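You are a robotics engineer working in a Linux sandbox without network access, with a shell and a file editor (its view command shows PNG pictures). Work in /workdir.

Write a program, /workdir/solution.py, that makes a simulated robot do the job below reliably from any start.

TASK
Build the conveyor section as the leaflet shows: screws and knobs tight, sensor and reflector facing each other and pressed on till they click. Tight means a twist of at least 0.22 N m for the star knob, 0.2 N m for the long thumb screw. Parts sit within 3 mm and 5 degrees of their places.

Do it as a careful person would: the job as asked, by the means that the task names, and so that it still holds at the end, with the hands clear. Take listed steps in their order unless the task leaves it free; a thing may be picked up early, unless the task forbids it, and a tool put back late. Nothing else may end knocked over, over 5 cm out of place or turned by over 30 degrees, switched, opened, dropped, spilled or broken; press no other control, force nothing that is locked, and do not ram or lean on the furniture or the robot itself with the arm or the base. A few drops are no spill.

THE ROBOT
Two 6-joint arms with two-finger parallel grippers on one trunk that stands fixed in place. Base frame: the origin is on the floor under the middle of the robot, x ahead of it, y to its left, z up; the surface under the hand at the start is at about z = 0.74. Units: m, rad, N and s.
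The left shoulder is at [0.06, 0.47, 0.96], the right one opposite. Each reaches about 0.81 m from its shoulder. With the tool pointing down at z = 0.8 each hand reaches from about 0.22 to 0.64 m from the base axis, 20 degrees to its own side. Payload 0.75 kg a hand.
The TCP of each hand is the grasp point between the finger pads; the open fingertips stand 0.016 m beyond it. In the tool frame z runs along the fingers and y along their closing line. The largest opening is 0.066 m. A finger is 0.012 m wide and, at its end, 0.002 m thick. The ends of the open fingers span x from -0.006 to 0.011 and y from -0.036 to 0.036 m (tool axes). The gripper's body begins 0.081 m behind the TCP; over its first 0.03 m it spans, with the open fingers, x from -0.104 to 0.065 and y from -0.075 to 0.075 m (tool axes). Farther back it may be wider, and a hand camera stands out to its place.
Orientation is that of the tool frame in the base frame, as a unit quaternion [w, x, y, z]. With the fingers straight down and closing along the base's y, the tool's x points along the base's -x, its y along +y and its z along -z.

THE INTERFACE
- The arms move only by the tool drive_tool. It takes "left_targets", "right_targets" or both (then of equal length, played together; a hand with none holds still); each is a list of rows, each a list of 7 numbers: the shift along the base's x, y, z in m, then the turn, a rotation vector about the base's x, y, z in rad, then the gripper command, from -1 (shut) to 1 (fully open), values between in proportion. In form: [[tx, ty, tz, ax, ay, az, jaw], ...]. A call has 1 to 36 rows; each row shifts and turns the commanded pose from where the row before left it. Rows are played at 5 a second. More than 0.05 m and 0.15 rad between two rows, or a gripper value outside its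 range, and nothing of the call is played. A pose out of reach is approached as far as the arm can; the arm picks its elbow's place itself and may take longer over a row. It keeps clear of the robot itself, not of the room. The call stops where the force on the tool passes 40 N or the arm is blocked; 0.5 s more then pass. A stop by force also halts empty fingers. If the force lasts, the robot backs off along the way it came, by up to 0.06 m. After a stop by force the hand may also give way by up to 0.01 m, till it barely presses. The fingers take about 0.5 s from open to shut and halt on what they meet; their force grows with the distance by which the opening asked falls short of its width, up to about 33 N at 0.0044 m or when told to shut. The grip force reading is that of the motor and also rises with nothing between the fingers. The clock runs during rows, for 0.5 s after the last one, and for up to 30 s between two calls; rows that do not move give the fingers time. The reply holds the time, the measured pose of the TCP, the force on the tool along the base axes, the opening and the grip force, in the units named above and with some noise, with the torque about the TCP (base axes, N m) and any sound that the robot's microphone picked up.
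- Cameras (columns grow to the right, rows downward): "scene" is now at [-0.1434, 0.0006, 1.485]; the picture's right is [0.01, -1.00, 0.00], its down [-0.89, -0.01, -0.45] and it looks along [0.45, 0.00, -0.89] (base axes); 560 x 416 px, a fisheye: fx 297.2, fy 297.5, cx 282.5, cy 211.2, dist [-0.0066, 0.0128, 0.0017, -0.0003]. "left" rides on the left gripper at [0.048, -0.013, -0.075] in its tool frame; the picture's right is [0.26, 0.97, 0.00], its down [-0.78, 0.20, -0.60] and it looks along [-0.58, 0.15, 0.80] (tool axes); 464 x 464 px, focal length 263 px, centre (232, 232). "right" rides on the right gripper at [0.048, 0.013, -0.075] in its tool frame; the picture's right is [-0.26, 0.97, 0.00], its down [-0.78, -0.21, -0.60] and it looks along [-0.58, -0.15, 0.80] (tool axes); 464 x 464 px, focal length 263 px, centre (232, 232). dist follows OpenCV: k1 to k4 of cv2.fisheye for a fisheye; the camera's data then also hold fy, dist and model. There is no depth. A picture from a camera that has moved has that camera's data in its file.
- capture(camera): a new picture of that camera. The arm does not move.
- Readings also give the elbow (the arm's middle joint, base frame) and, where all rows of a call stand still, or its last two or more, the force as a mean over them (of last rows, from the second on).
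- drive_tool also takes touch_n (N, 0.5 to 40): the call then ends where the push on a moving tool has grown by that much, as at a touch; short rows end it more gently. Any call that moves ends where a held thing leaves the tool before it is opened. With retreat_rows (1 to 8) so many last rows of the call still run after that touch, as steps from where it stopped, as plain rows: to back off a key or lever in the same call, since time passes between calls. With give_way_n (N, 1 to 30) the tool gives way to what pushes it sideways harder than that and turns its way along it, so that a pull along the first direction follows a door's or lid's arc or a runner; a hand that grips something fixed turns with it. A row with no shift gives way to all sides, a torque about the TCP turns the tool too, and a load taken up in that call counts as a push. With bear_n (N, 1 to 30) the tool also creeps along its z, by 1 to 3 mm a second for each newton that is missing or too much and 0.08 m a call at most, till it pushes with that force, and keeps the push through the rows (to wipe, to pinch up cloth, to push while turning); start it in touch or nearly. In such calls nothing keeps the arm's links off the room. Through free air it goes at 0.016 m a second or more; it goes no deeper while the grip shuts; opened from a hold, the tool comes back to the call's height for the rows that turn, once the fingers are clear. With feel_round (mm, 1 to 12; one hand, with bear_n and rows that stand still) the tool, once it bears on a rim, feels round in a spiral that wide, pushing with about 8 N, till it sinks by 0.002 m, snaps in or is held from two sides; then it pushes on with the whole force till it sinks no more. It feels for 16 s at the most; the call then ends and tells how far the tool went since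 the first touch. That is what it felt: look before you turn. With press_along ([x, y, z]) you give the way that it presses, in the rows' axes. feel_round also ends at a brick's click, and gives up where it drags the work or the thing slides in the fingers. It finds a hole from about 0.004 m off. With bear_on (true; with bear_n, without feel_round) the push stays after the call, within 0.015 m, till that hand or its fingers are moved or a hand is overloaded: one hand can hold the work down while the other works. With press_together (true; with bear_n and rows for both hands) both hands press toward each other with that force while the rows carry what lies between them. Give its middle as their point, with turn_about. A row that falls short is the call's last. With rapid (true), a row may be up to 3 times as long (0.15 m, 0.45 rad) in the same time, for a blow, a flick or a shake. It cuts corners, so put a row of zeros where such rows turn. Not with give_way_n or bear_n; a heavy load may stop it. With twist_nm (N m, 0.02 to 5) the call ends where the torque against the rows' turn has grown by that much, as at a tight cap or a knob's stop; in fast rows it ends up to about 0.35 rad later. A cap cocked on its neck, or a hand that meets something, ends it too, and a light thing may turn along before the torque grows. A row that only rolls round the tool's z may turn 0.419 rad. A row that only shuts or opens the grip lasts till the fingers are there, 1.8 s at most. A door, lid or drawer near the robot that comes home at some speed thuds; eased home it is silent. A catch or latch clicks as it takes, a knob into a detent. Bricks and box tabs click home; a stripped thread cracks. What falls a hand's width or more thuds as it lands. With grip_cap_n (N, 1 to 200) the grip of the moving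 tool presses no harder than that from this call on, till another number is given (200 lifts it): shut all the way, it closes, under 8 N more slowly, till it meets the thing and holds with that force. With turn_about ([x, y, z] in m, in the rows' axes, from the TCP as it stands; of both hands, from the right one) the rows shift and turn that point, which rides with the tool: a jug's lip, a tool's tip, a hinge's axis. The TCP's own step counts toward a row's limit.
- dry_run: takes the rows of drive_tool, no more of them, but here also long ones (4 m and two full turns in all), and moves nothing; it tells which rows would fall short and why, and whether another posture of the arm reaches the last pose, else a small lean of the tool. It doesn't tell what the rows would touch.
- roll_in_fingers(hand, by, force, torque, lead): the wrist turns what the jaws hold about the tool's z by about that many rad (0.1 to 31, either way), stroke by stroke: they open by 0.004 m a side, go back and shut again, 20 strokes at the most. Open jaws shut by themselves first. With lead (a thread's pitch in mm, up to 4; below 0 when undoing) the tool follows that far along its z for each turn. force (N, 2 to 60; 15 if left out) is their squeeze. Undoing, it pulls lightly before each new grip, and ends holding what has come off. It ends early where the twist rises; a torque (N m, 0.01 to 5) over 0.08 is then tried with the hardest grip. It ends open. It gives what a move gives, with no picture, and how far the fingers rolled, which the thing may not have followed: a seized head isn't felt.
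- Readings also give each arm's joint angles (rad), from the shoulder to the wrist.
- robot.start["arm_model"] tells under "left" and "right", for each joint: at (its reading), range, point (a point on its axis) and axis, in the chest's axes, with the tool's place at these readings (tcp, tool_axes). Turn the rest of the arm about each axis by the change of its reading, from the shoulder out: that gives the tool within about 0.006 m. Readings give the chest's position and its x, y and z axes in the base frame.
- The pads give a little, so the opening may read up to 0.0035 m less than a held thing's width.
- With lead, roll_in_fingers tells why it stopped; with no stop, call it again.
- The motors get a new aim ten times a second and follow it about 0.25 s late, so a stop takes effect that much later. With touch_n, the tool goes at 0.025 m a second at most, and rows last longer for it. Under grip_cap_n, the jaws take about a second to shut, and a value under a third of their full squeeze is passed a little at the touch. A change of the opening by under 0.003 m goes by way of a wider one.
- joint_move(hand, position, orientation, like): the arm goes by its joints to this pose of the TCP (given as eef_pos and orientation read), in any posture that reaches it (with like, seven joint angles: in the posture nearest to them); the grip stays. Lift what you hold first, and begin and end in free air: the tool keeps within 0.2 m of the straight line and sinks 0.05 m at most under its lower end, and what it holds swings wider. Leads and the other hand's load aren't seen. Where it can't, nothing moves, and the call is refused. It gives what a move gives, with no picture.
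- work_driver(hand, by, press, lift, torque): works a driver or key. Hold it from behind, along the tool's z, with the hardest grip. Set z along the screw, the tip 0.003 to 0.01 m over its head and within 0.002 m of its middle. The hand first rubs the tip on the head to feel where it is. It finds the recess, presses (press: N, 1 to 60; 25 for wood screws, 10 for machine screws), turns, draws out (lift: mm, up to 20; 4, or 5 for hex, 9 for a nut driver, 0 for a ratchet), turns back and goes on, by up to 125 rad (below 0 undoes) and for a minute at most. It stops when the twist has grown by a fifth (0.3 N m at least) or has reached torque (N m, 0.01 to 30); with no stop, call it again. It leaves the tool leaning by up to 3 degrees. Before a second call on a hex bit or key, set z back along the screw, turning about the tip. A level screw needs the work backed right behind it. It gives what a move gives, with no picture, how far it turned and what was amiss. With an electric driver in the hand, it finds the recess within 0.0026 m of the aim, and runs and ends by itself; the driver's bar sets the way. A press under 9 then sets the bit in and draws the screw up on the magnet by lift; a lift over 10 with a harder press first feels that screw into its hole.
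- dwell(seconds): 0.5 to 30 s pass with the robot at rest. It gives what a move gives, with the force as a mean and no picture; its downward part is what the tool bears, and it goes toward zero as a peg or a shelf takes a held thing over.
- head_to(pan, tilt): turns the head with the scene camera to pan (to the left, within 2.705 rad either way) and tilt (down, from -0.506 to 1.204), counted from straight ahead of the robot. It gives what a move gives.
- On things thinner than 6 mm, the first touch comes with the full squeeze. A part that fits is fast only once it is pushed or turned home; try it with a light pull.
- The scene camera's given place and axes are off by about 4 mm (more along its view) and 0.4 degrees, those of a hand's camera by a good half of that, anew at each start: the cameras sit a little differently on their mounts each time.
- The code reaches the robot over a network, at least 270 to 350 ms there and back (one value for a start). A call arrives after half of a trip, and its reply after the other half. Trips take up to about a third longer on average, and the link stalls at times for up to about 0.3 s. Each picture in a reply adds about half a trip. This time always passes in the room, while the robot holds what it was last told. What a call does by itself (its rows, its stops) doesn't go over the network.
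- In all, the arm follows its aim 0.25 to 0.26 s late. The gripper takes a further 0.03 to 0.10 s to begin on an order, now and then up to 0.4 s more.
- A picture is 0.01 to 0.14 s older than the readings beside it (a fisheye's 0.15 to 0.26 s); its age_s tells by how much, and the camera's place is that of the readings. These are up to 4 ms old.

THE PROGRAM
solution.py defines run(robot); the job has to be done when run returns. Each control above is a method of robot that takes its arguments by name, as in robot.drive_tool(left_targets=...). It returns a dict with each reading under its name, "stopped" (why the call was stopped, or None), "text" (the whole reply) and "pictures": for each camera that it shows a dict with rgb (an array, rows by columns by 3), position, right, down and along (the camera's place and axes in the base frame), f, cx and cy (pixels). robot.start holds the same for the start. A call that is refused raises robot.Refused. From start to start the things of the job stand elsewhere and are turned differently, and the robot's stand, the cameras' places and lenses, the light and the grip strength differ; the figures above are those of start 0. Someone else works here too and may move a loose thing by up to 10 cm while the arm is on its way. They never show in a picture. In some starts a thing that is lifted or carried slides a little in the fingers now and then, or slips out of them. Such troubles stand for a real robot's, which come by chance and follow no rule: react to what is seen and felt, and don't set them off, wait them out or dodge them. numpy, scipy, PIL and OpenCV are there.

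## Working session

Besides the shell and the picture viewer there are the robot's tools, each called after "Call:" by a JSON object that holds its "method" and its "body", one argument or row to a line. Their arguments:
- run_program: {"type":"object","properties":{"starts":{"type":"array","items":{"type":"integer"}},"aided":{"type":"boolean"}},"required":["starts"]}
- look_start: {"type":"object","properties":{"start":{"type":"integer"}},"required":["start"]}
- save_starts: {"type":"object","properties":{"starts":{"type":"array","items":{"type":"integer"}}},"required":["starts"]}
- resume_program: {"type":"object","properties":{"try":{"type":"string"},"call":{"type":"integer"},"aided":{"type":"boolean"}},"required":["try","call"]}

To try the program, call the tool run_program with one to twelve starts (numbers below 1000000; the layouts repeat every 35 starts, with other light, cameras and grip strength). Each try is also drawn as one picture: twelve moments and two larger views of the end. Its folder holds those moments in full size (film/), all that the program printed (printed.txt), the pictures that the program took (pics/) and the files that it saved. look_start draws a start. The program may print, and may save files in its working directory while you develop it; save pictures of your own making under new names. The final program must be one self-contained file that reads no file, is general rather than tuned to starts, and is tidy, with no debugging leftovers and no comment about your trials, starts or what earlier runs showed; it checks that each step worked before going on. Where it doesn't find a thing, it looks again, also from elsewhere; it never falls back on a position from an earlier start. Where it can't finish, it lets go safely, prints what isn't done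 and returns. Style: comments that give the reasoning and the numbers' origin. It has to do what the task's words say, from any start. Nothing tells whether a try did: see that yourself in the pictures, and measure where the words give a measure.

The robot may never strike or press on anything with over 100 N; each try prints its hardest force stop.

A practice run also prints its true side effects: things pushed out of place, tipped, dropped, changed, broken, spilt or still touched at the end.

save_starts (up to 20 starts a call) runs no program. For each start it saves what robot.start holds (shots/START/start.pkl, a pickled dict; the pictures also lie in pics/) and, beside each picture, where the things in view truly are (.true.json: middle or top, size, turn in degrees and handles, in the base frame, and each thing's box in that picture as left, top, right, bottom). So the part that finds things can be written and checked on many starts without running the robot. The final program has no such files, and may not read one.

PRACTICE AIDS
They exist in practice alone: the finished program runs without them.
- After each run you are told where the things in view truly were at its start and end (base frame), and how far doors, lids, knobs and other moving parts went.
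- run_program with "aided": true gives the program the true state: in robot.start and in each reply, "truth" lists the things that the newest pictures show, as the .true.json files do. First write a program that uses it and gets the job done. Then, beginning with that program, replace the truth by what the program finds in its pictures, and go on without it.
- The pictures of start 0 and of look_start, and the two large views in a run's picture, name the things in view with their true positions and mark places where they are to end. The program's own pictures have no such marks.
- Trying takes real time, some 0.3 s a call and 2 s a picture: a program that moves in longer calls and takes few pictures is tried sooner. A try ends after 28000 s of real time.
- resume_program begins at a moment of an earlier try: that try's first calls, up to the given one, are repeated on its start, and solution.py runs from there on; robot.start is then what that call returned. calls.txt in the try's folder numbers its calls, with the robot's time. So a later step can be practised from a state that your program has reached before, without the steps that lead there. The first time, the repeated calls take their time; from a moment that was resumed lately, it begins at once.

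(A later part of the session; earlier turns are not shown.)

View /workdir/runs/030_start37/film.png

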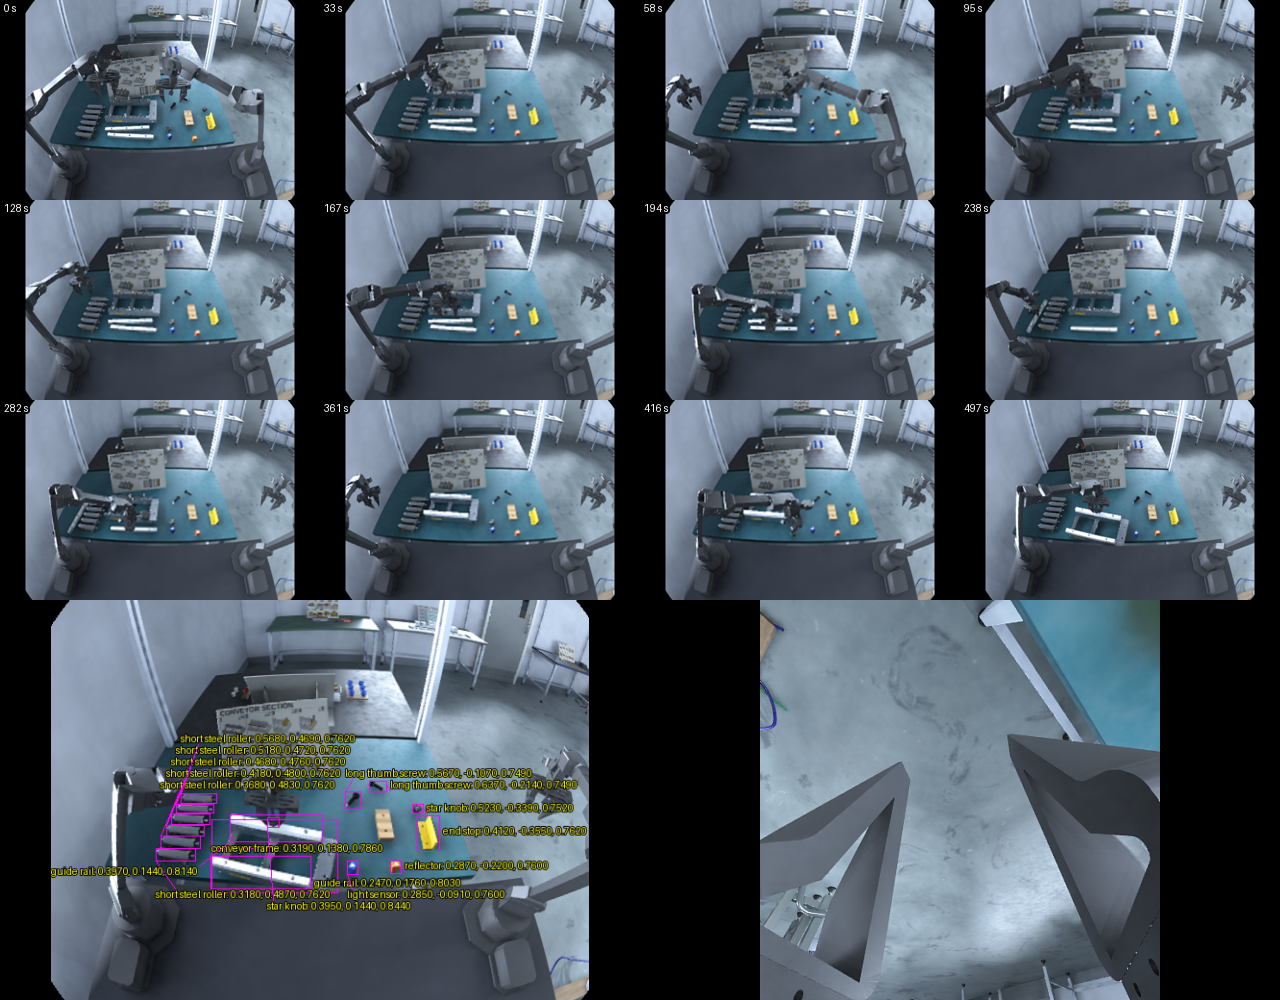

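```bash
cd /workdir; for s in 38 42 47; do echo "=== $s"; grep -A400 "fitting the far star knob" runs/030_start$s/log.txt | grep "peck\|  knob\|stroke\|bear\|tight\|eye\|down\|TROUB\|checkp\|grip\|straddle" | cut -c1-150 | awk '/straddle/{n++; if(n%4) next} {print}'; done | head -230
```

```text
=== 38
== checkpoint 153 fitting the far star knob t=338
  grip 32.4 of 35.0 [-0.6 -0.5  0.4 -0.  -0.1  0.1]
  set down [ 2.1  1.5  1.9  0.6 -0.4 -0.2]
  grip 32.8 of 35.0 [-0.9  0.1 -1.5  0.1  0.1  0.1]
   peck 0 [0. 0.] [ 1.   0.4 -0.4 -0.  -0.4 -0. ]
   peck 1 [0. 0.] [ 1.   0.7 -0.1 -0.1 -0.2  0.2]
   peck 2 [0. 0.] [-0.2 -1.3  0.8 -0.1 -0.3 -0. ]
   peck 3 [0. 0.] [ 0.7  0.9 -0.3 -0.2 -0.3 -0. ]
   peck 4 [0. 0.] [ 0.3  0.7 -0.1  0.1 -0.4  0.3]
   knob None [ 1.   1.1 -1.6] pull [-0.5  0.1  0.6] [  4.7  -2.7 -12.4] 
== checkpoint 203 tightening the far star knob t=434
 448.9 stroke 0 w 33.0 turned 5.69 0.04 [ 0.5  0.1 -1.5] [-3.6  1.9  3.2] None 
 461.4 stroke 1 w 34.3 turned 5.69 0.01 [ 1.7 -0.4 -1.3] [-3.1  2.4  0.5] None 
 473.0 stroke 2 w 33.7 turned 5.69 0.02 [ 0.7 -0.2 -1.4] [-1.1  1.6  2.9] None 
   straddle [-0.4 -0.6  0. ] was [1.78 0.11 0.24]
 485.8 stroke 3 w 34.8 turned 5.69 0.01 [ 0.2 -0.4 -1.6] [ 4.2 -2.8  7.2] None 
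 505.1 stroke 4 w 34.1 turned 4.24 -0.01 [-0.2  0.9 -1.1] [-7.5  4.   3.2] None 
 523.0 stroke 5 w 32.5 turned 4.24 0.03 [-0.   1.1 -1.3] [-5.2  1.5  4.1] None 
 536.9 stroke 6 w 34.6 turned 1.85 -0.36 [ 0.7 -0.1 -0.6] [ 6.7 -3.7  3.4] stopped in row 17 (left hand): the torqu 
     bear 0.016 0.20
     bear 0.051 0.23
     bear 0.073 0.26
     bear 0.107 0.26
     bear 0.141 0.21
     bear 0.162 0.20
     bear 0.197 0.14
     bear 0.241 -0.02
  tight, left 0.6
== checkpoint 262 fitting the near star knob t=552
  grip 33.3 of 35.0 [-0.1  0.3 -0.1  0.   0.   0.1]
  set down [-0.3  0.8  2.4  0.3 -0.1 -0. ]
  grip 35.1 of 35.0 [-0.6  1.1 -1.1  0.2  0.2 -0.3]
   peck 0 [0. 0.] [ 0.5  0.4 -0.3 -0.1 -0.1  0.1]
   peck 1 [0. 0.] [-0.3  0.4 -0.3  0.1  0.2  0.1]
   knob None [-0.3  0.9 -1.9] pull [-0.4  0.2  0.1] [  1.   -1.3 -20.1] 
== checkpoint 314 tightening the near star knob t=644
   straddle [-0.5  0.1  0.6] was [-0.96  1.66 -2.57]
 656.8 stroke 0 w 33.3 turned 5.69 -0.02 [ 0.4  0.6 -1.3] [-0.3  1.4  2.9] None 
 670.1 stroke 1 w 32.3 turned 5.68 0.00 [ 0.7  0.9 -1.3] [-0.7  0.6  1.2] None 
 681.9 stroke 2 w 34.1 turned 5.69 0.04 [ 0.4  0.4 -1.3] [-0.9  1.4  4.5] None 
 695.9 stroke 3 w 35.2 turned 5.68 0.03 [ 0.3  0.4 -1.4] [-0.2  1.4  4.2] None 
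   straddle [ 0.2 -0.1 -0.5] was [0.15 1.21 0.04]
 715.6 stroke 4 w 34.1 turned 4.25 -0.02 [-0.7  2.4 -1.1] [-3.2  3.5  5. ] None 
 737.6 stroke 5 w 33.1 turned 4.26 0.03 [ 0.7  2.4 -0.8] [1.2 1.3 5.5] None 
 753.1 stroke 6 w 34.9 turned 3.16 -0.45 [-1.2  1.9 -1.1] [-0.4 -0.4  1.4] stopped in row 28 (left hand): the torqu 
     bear 0.007 0.37
  tight, left 0.4
== checkpoint 364 fitting the reflector t=760
  grip 22.8 of 24.0 [-0.4 -0.5  0.8 -0.1 -0.1  0.1]
  set down [-0.2  2.2  2.   0.3 -0.3  0.7]
  grip 27.8 of 24.0 [ 2.   0.2 -0.5 -0.2 -0.1  0.1]
TROUBLE fitting the reflector the grip on the reflector closed to 28 mm
== checkpoint 406 fitting the reflector t=834
  grip 27.9 of 24.0 [ 0.2 -0.1  1.3  0.  -0.   0.2]
TROUBLE fitting the reflector the grip on the reflector closed to 28 mm
== checkpoint 420 fitting the reflector t=858
  grip 22.9 of 24.0 [-0.   0.9 -0.6  0.1  0.   0. ]
   peck 0 [0. 0.] [ 0.3  0.3  8.9 -0.  -0.4 -0.1]
  down [ 0.7 -0.2 -0.5 -0.1 -0.5 -0.1] [ 1.1 -1.1  3.4]
  eye ['snap'] -2.1
== checkpoint 447 fitting the light sensor t=899
  grip 23.0 of 24.0 [ 0.2 -0.3 -1.4  0.1  0.1  0. ]
   peck 0 [0. 0.] [1.3 0.2 7.7 0.1 0.1 0.2]
  down [ 0.1  0.3 -0.5  0.1  0.2  0.1] [-0.2 -0.4 10. ]
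  eye ['snap'] -1.1
=== 42
== checkpoint 172 fitting the far star knob t=394
  grip 33.5 of 35.0 [ 1.   0.   0.8 -0.1 -0.2 -0.1]
  set down [ 1.7  1.8  1.4  0.5 -0.4  1. ]
  grip 35.1 of 35.0 [ 0.8  0.  -0.8  0.2 -0.1 -0.3]
   peck 0 [0. 0.] [-0.2 -1.2  0.3  0.   0.  -0.1]
   peck 1 [0. 0.] [-0.6 -0.7  0.4 -0.4 -0.4 -0.1]
   peck 2 [0. 0.] [ 1.3  2.3  1.9 -0.2 -0.1  0.1]
   peck 3 [0. 0.] [-1.   0.   1.7  0.1 -0.3 -0.2]
   peck 4 [0. 0.] [ 1.3  1.1  2.2 -0.2 -0.1  0.2]
   peck 5 [0. 0.] [-0.2 -0.8  1.  -0.  -0.3  0.1]
   knob None [ 0.2 -0.9 -1.3] pull [-1.3  0.3  2. ] [ -7.5   4.8 -14.1] 
== checkpoint 230 tightening the far star knob t=505
 517.8 stroke 0 w 32.2 turned 5.69 0.02 [-0.2 -0.3 -1.4] [ 5.  -2.9  6.9] None 
 531.8 stroke 1 w 33.7 turned 5.69 -0.02 [ 1.1 -0.8 -1.8] [-2.4  2.7  0.3] None 
 544.7 stroke 2 w 33.7 turned 5.69 0.05 [ 2.1 -0.6 -1.6] [-2.3  1.7  1.4] None 
   straddle [-0.  -0.5  1. ] was [ 1.29 -1.9  -0.68]
 558.4 stroke 3 w 34.2 turned 5.69 0.03 [ 1.8 -1.  -1.8] [ 2.5 -2.6  2.9] None 
 578.8 stroke 4 w 34.5 turned 4.24 0.02 [ 0.9  0.6 -1.8] [ 2.9 -1.3  8.6] None 
 600.1 stroke 5 w 34.5 turned 4.25 -0.02 [ 0.1  3.6 -1.3] [-4.8  4.4  3.8] None 
 615.8 stroke 6 w 33.8 turned 1.91 -0.16 [-0.7 -0.4 -1. ] [ 2.2 -1.2 -0.5] stopped in row 17 (left hand): the torqu 
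     bear 0.011 0.24
     bear 0.042 0.31
  tight, left 0.6
== checkpoint 285 fitting the near star knob t=625
  grip 33.5 of 35.0 [-0.9 -0.1 -0.8  0.  -0.1 -0.1]
  set down [-0.1  1.1  1.8  0.5 -0.4  0.4]
  grip 33.5 of 35.0 [ 0.6  0.8  1.2  0.2 -0.  -0.2]
   peck 0 [0. 0.] [-2.   1.5 -0.   0.   0.2  0.1]
   peck 1 [0. 0.] [-0.5  0.4 -0.2 -0.2 -0.2  0. ]
   knob None [ 0.  -1.3 -1.6] pull [-1.3  1.2  0.2] [  1.5  -2.5 -14.9] 
== checkpoint 338 tightening the near star knob t=722
   straddle [-0.5  0.6  0.5] was [-0.35 -1.89  1.06]
 735.1 stroke 0 w 33.3 turned 5.68 -0.03 [ 0.3 -0.3 -1.7] [ 2.  -1.3  1.5] None 
 747.7 stroke 1 w 33.8 turned 5.70 -0.03 [ 1.2 -0.9 -1.8] [ 2.2 -2.1  2.8] None 
 763.9 stroke 2 w 33.6 turned 5.69 -0.03 [ 2.4  0.2 -3.2] [-0.1 -0.5 -0.2] None 
 777.5 stroke 3 w 33.9 turned 5.69 -0.03 [ 1.8 -0.4 -2.1] [ 1.1 -1.5  1.3] None 
   straddle [-0.5 -0.8  0.5] was [ 0.04 -2.11 -0.81]
 798.0 stroke 4 w 33.8 turned 4.25 0.03 [ 1.7  2.7 -1.6] [-0.4  1.1  5. ] None 
 815.6 stroke 5 w 35.0 turned 4.26 0.04 [ 0.1  1.3 -1.2] [-0.5  1.2  3.9] None 
 833.6 stroke 6 w 33.0 turned 4.25 0.01 [ 0.1  0.9 -1.4] [-1.1  0.9  4.4] None 
 848.5 stroke 7 w 34.6 turned 1.95 -0.29 [-1.2 -0.2 -1.2] [-0.9  0.4  0.7] stopped in row 18 (left hand): the torqu 
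     bear 0.022 0.16
     bear 0.043 0.28
     bear 0.073 0.28
     bear 0.101 0.27
     bear 0.130 0.23
     bear 0.165 0.23
     bear 0.197 0.31
  tight, left 0.0
== checkpoint 401 fitting the light sensor t=863
  grip 23.0 of 24.0 [ 4.5  0.   3.2  0.1 -0.7  0.1]
  set down [-0.2 -0.2 -1.4 -0.1 -0.1  0.2]
  grip 23.1 of 24.0 [ 0.   1.6 -1.1  0.2 -0.  -0.1]
   peck 0 [0. 0.] [ 1.2 -0.5 11.6 -0.1 -0.1 -0. ]
   peck 1 [-0.25  0.25] [-0.  -0.4  9.  -0.1 -0.2 -0.1]
   peck 2 [-0.25  0.75] [ 0.5  1.5 12.1 -0.2 -0.3 -0. ]
   peck 3 [-0.75  0.5 ] [-0.6 -1.4 11.1  0.1 -0.5 -0.2]
   peck 4 [-0.75  0.5 ] [-0.4  0.2  9.  -0.1 -0.  -0.2]
   peck 5 [-1.5   0.25] [-2.3 -1.3 12.1 -0.3 -0.7 -0.4]
   peck 6 [-1.25  0.75] [-2.2  2.  12.2 -0.2 -0.2  0.1]
   peck 7 [-1.5   0.25] [-1.3  0.2 11.1 -0.5 -0.2  0.2]
   peck 8 [1.25 0.5 ] [ 3.   1.3 12.1 -0.3 -0.4  0.1]
   peck 9 [1.25 0.5 ] [ 0.3 -0.5  8.2 -0.1  0.1 -0.1]
  down [-0.2  0.2  0.5  0.1  0.2 -0. ] [-2.6  2.3  4.6]
  eye ['snap'] 1.2
== checkpoint 462 fitting the reflector t=978
  grip 23.2 of 24.0 [ 1.  -1.1  0.7 -0.1 -0.2 -0.2]
  set down [ 1.   1.1  2.7 -0.2 -0.2 -0.3]
  grip 22.8 of 24.0 [-0.  -0.3 -0.8  0.   0.1  0. ]
   peck 0 [0. 0.] [ 0.4 -1.   9.  -0.1  0.2 -0.1]
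  down [-0.3 -0.1  1.2 -0.1  0.3  0.1] [-0.1  1.5  8.5]
  eye ['snap'] -0.9
=== 47
== checkpoint 183 fitting the far star knob t=404
  grip 33.6 of 35.0 [ 2.1  2.4  3.7  0.5 -0.8  0.5]
  set down [-0.3  1.7 -0.3  0.5 -0.2  0.1]
  grip 32.5 of 35.0 [-0.2  0.8 -1.4 -0.1  0.  -0. ]
   peck 0 [0. 0.] [ 1.1  0.1 -0.1 -0.1 -0.1 -0.2]
   peck 1 [0. 0.] [ 1.1  0.  -0.1 -0.1 -0.5  0.1]
   peck 2 [0. 0.] [ 0.1  1.3  1.7 -0.2 -0.3  0.2]
   peck 3 [0. 0.] [-0.8 -1.3  2.2 -0.2 -0.3 -0.1]
   peck 4 [0. 0.] [-0.7 -1.2  2.3 -0.3 -0.3  0. ]
   peck 5 [0. 0.] [ 0.8  0.4  0.7 -0.2 -0.4  0.1]
   knob None [ 1.5  0.7 -1.2] pull [-0.2 -0.  -0.2] [  2.7  -1.4 -13.7] 
== checkpoint 235 tightening the far star knob t=504
 519.0 stroke 0 w 33.8 turned 5.69 -0.00 [ 1.   0.9 -0.6] [-2.1  0.1  3.3] None 
 533.5 stroke 1 w 34.6 turned 5.69 0.05 [ 0.8  1.  -1.5] [0.8 0.3 8.6] None 
 545.5 stroke 2 w 34.0 turned 5.69 0.01 [ 0.4  0.7 -0.7] [-0.3  0.2  5.2] None 
   straddle [ 1.  -0.2  0.7] was [0.45 0.87 1.12]
 557.4 stroke 3 w 32.4 turned 5.69 -0.01 [ 0.3  1.3 -1.2] [-5.8  2.9  5.4] None 
 575.2 stroke 4 w 33.2 turned 4.24 0.01 [ 0.5  1.1 -0.5] [-0.5  0.6  8.4] None 
 594.1 stroke 5 w 35.0 turned 4.24 -0.00 [-0.4  0.5 -0.6] [ 2.  -0.7  8.1] None 
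 607.9 stroke 6 w 32.3 turned 1.16 -0.32 [-0.4 -0.2 -0.1] [ 0.4 -0.1  1. ] stopped in row 11 (left hand): the torqu 
     bear 0.018 0.22
     bear 0.045 0.24
     bear 0.073 0.30
  tight, left 0.8
== checkpoint 291 fitting the near star knob t=618
  grip 33.8 of 35.0 [ 0.8  0.6 -0.5  0.3  0.2 -0. ]
  set down [ 1.5  0.3 -0.7  0.5 -0.3 -9. ]
  grip 33.0 of 35.0 [ 0.1 -1.2 -0.6 -0.2  0.  -0.3]
   peck 0 [0. 0.] [ 0.8  0.1  1.1 -0.1 -0.3  0.3]
   peck 1 [0. 0.] [ 0.8 -0.4  1.1 -0.3 -0.4  0.1]
   peck 2 [0. 0.] [ 0.7 -0.2  1.  -0.3 -0.6 -0. ]
   peck 3 [0. 0.] [ 0.1  0.4  1.7 -0.3 -0.5  0.2]
   knob None [ 1.   0.8 -0.7] pull [-0.2 -0.3  0. ] [  2.7  -0.6 -18.6] 
== checkpoint 342 tightening the near star knob t=716
   straddle [ 0.7 -0.1  0.4] was [ 1.25 -0.55 -0.28]
 729.3 stroke 0 w 34.0 turned 5.69 -0.01 [ 0.1  0.3 -1.5] [-0.7 -0.5  4.9] None 
 744.4 stroke 1 w 34.7 turned 5.69 -0.01 [ 0.9  0.9 -1.1] [-4.4  1.8  6.5] None 
 757.5 stroke 2 w 33.1 turned 5.69 -0.00 [ 0.2  0.5 -1. ] [-1.1  0.7  5.5] None 
 770.9 stroke 3 w 32.8 turned 5.69 -0.02 [ 0.4  0.4 -0.8] [ 1.4 -0.1  4.2] None 
   straddle [ 0.5 -0.8  0.4] was [0.54 0.21 0.37]
 790.5 stroke 4 w 34.1 turned 4.25 0.03 [ 0.2  3.  -0.4] [-1.7  2.5  8. ] None 
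 810.3 stroke 5 w 34.2 turned 4.24 0.04 [-0.1  1.8 -0.7] [-1.1  0.1  9.2] None 
 823.1 stroke 6 w 32.5 turned 1.41 -0.34 [-0.   0.2 -0.4] [-1.5  0.3  1.4] stopped in row 13 (left hand): the torqu 
     bear 0.015 0.23
     bear 0.047 0.25
     bear 0.077 0.32
  tight, left 0.7
== checkpoint 395 fitting the reflector t=833
  grip 22.8 of 24.0 [ 2.1  0.7  1.4  0.  -0.4  0. ]
  set down [ 0.8  1.1  0.6  0.  -0.1  0. ]
  grip 22.6 of 24.0 [-0.9  0.4 -0.3  0.2  0.2 -0. ]
   peck 0 [0. 0.] [-0.6 -0.2  5.9 -0.1  0.  -0. ]
  down [-0.5  0.2  2.6 -0.1 -0.1  0.1] [-2.9  1.9 10.9]
  eye ['snap'] -0.2
== checkpoint 448 fitting the light sensor t=924
  grip 18.8 of 21.0 [-0.  -0.4  0.2 -0.   0.  -0.1]
   peck 0 [0. 0.] [-0.3 -0.8  7.4 -0.4  0.2  0.2]
  down [ 0.  -0.5  2.6  0.2  0.2  0.1] [1.2 0.1 9.3]
  eye ['snap'] -0.1
```

```bash
cd /workdir; grep -A48 "checkpoint 364" runs/030_start38/log.txt | cut -c1-130; grep -B12 -A12 "TROUBLE bringing" runs/030_start38/log.txt | cut -c1-140
```

```text
== checkpoint 364 fitting the reflector t=760
 767.9 p70 reflector right score 0.69 n 141 [-0.2  0.2  0.2 -0.1  0.1 -0.6]
shift reflector [ 0.32 -0.    0.74] -135 right 0.06 1
 778.9 p71 reflector right score 0.59 n 140 [ 0.4  1.2  0.  -0.1 -0.  -1.5]
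  grip 22.8 of 24.0 [-0.4 -0.5  0.8 -0.1 -0.1  0.1]
   slid? 0.52 0.58 91 [ 0.2  0.9 -0.3 -0.  -1.1  1. ]
 787.4 p72 held reflector right score 0.52 n 93 [ 0.1  0.8 -0.1 -0.1 -0.2 -0.8]
   slid? 0.49 0.58 91 [ 0.3  0.9 -0.3 -0.  -1.2  1. ]
 791.7 p73 held reflector right score 0.49 n 94 [-0.6 -0.1 -0.2  0.1 -0.1 -0.2]
  set down [-0.2  2.2  2.   0.3 -0.3  0.7]
 812.4 p74 reflector left score 0.75 n 147 [ 4.  -2.9  0.5 -0.1  0.2 -0.9]
plan reflector left 3.66 -18 48
 818.8 p75 reflector left score 0.65 n 153 [ 0.2  1.1  0.4  0.  -0.1  0.7]
  grip 27.8 of 24.0 [ 2.   0.2 -0.5 -0.2 -0.1  0.1]
TROUBLE fitting the reflector the grip on the reflector closed to 28 mm
== checkpoint 406 fitting the reflector t=834
 839.5 p76 reflector left score 0.75 n 122 [ 2.5 -2.1  0.5  0.   0.1  1.6]
plan reflector left 3.48 -18 48
 844.8 p77 reflector left score 0.59 n 146 [0.3 0.2 0.5 0.1 0.1 0.6]
  grip 27.9 of 24.0 [ 0.2 -0.1  1.3  0.  -0.   0.2]
TROUBLE fitting the reflector the grip on the reflector closed to 28 mm
== checkpoint 420 fitting the reflector t=858
 862.4 p78 reflector left score 0.79 n 124 [-0.  -1.1  0.3 -0.   0.1 -1.9]
plan reflector left 1.72 -18 36
 868.0 p79 reflector left score 0.61 n 145 [ 0.1 -0.8  0.4  0.1 -0.2 -0.4]
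  grip 22.9 of 24.0 [-0.   0.9 -0.6  0.1  0.   0. ]
   slid? 0.44 0.60 100 [-1.3 -0.1  2.5 -0.   3.6 -0.8]
 877.5 p80 held reflector left score 0.60 n 100 [ 1.5  1.3 -2.  -2.7  2.4  0.7]
   slid? 0.53 0.63 100 [-0.1  0.1 -1.7 -0.1 -2.8  0.2]
 882.6 p81 held reflector left score 0.53 n 100 [ 0.1 -0.1 -0.  -0.1 -0.1  0.2]
 882.6 p82 frame left score 0.67 n 101 [-0.3  0.6 -0.1 -0.   0.1  0.1]
  align [  0.8  -0.4 -18.   -0.1   0.2  -0.4] lean 21
   slid? 0.55 0.62 100 [-0.3  0.1 -1.2 -0.  -2.6  0.2]
 885.4 p83 held reflector left score 0.55 n 101 [ 0.1 -0.  -0.1 -0.  -0.1  0.1]
 885.4 p84 frame left score 0.69 n 104 [-0.1  0.4  0.  -0.   0.1  0. ]
  align [  1.5  -1.9 -15.9  -0.5  -0.4  -0. ] lean 21
   peck 0 [0. 0.] [ 0.3  0.3  8.9 -0.  -0.4 -0.1]
  down [ 0.7 -0.2 -0.5 -0.1 -0.5 -0.1] [ 1.1 -1.1  3.4]
 898.7 p85 frame left score 0.68 n 91 [-0.2  0.3  0.  -0.   0.1  0.1]
 898.7 p86 seated reflector left score 0.63 n 136 [ 0.6 -0.8  0.5 -1.  -0.6 -2.1]
  eye ['snap'] -2.1
== checkpoint 447 fitting the light sensor t=899
 909.5 p87 light sensor right score 0.61 n 144 [-4.   2.6  0.1 -0.   0.1 -0.5]
plan light sensor left 0.05 0 36
 921.7 p88 light sensor left score 0.69 n 141 [ 2.2 -4.2  0.4 -0.   0.   1.1]
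  grip 23.0 of 24.0 [ 0.2 -0.3 -1.4  0.1  0.1  0. ]
   slid? 0.63 0.66 93 [ 0.8  0.2 -0.   0.1  0.6  0.1]
 931.2 p89 held light sensor left score 0.63 n 92 [ 0.2  0.7  0.1  0.2  0.  -0. ]
   slid? 0.66 0.68 91 [ 0.5 -0.  -0.1  0.2  0.1 -0.5]
   lead 45 left 8.6
   lead 47 left 8.4
   lead 48 left 8.1
   lead 45 left 7.6
   lead 39 left 6.9
pull 6.9 left [-0.07 -0.08  0.04] [0.51 0.14] to [0.48 0.17] -90 (np.float64(3.1844103665019294), np.float64(-0.01137144141770241)) ['guide 
 156.2 p17 guide rail left score 0.94 n 273 [-0.2 -0.7  0.6  0.  -0.  -0. ]
shift guide rail [0.33 0.07 0.74] 90 left 0.04 1
 170.5 p18 guide rail left score 0.02 n 187 [ 4.4 -4.4  0.1 -0.   0.  -0. ]
 173.6 p19 stock left score 0.00 n 0 None
   merit 2.31 guide rail [0.38 0.11] score 0.87
   merit 0.00 guide rail [0.38 0.16] score 0.47
TROUBLE bringing the frame near the guide rail is no longer where it was
== checkpoint 64 bringing the frame near t=181
   lead 61 left 17.8
   lead 61 left 17.7
   lead 60 left 17.7
   lead 51 right 16.2
   lead 50 right 16.0
   lead 61 left 12.1
   lead 61 left 12.0
   lead 60 left 11.9
   lead 54 right 10.9
   lead 48 left 10.8
   lead 46 left 10.8
```

```bash
cd /workdir; ls runs | tr '\n' ' '; echo; grep -l "roller 6" runs/*/log.txt; f=$(grep -l "roller 6" runs/*/log.txt | tail -1); grep -A6 "roller 6" $f | cut -c1-120 | head; du -sh runs; cat dev/mont.py
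```

```text
002_start1 004_start0 005_start0 006_start0 007_start0 007_start1 007_start3 007_start7 008_start0 008_start16 008_start3 009_start10 009_start5 010_start0 010_start12 010_start3 011_start0 012_start0 013_start0 014_start0 015_start0 016_start0 017_start0 018_start0 019_start0 020_start0 021_start0 022_start0 023_start36 023_start37 023_start42 023_start43 023_start44 023_start55 023_start57 023_start59 023_start62 023_start66 024_start10 024_start5 025_start10 025_start2 025_start5 025_start8 026_start10 026_start9 027_start3 027_start4 027_start9 028_start0 028_start1 028_start13 028_start15 028_start2 028_start6 028_start9 029_start15 030_start37 030_start38 030_start39 030_start42 030_start43 030_start45 030_start47 030_start55 
runs/026_start10/log.txt
== checkpoint 549 fitting the roller 6 t=1028
guess roller [0.38 0.33] 0.72
1043.2 p155 stock left score 0.00 n 0 None
   merit 1.49 roller [0.4  0.22] score 0.39
guess roller [0.53 0.24] 0.70
1047.4 p156 stock left score 0.00 n 0 None
   merit 0.00 roller [0.79 0.23] score 0.07
2.5G	runs
import sys,cv2,numpy as np,os
# usage: mont.py cols scale rot files...
cols=int(sys.argv[1]); sc=float(sys.argv[2]); rot=int(sys.argv[3]); fs=sys.argv[4:]
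ims=[]
for f in fs:
    im=cv2.imread(f)
    if rot: im=im[::-1,::-1].copy()
    im=cv2.resize(im,None,fx=sc,fy=sc,interpolation=cv2.INTER_CUBIC if sc>1 else cv2.INTER_AREA)
    cv2.putText(im,os.path.basename(f)[:-4],(3,14),0,0.5,(0,255,255),1)
    ims.append(im)
H=max(i.shape[0] for i in ims); W=max(i.shape[1] for i in ims)
ims=[cv2.copyMakeBorder(i,0,H-i.shape[0],0,W-i.shape[1],0) for i in ims]
while len(ims)%cols: ims.append(np.zeros_like(ims[0]))
cv2.imwrite('/workdir/dev/m.png',np.vstack([np.hstack(ims[i:i+cols]) for i in range(0,len(ims),cols)]))
```

```bash
cd /workdir; grep -A3 "checkpoint.*roller [45]" runs/026_start10/log.txt runs/027_start*/log.txt | grep " p[0-9]" | cut -c1-120 | head -12; f=$(grep -A3 "checkpoint.*roller 5" runs/026_start10/log.txt | grep -o " p[0-9]* " | head -1 | tr -d ' p'); python3 dev/mont.py 1 0.9 1 runs/026_start10/v/$(printf %03d $f).jpg
```

```text
runs/026_start10/log.txt- 721.8 p89 roller right score 0.60 n 132 [-0.5  0.1 -0.   0.   0.   0.1]
runs/026_start10/log.txt- 726.5 p90 roller right score 0.58 n 100 [ 0.6 -0.   0.3  0.   0.  -0. ]
runs/026_start10/log.txt- 848.5 p116 roller right score 0.56 n 132 [-0.3  0.5  0.3 -0.  -0.   0. ]
runs/026_start10/log.txt- 853.2 p117 roller right score 0.74 n 100 [ 0.8  0.   0.3 -0.  -0.   0. ]
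runs/026_start10/log.txt- 881.4 p125 roller right score 0.61 n 129 [-0.8  0.7  0.  -0.  -0.   0.3]
runs/026_start10/log.txt- 886.4 p126 roller right score 0.61 n 100 [ 0.9  0.3  0.5  0.   0.  -0.1]
runs/026_start10/log.txt-1111.6 p170 roller right score 0.35 n 116 [-3.7 10.6  0.  -0.   0.   3.8]
runs/026_start10/log.txt-1117.4 p171 roller right score 0.30 n 93 [-5.   3.9 -0.1  0.  -0.  -1.3]
runs/026_start10/log.txt-1131.2 p173 roller right score 0.37 n 49 [ 8.  17.7  0.   0.   0.   0.1]
runs/026_start10/log.txt-1162.4 p174 roller right score 0.55 n 52 [-11.4   2.9  -8.    0.    0.   -0.5]
runs/026_start10/log.txt-1195.0 p175 roller right score 0.52 n 50 [-5.3 -0.   0.   0.   0.  -0.2]
runs/026_start10/log.txt-1230.3 p176 roller right score 0.50 n 64 [13.8 -0.6  0.  -0.  -0.  -0. ]
```

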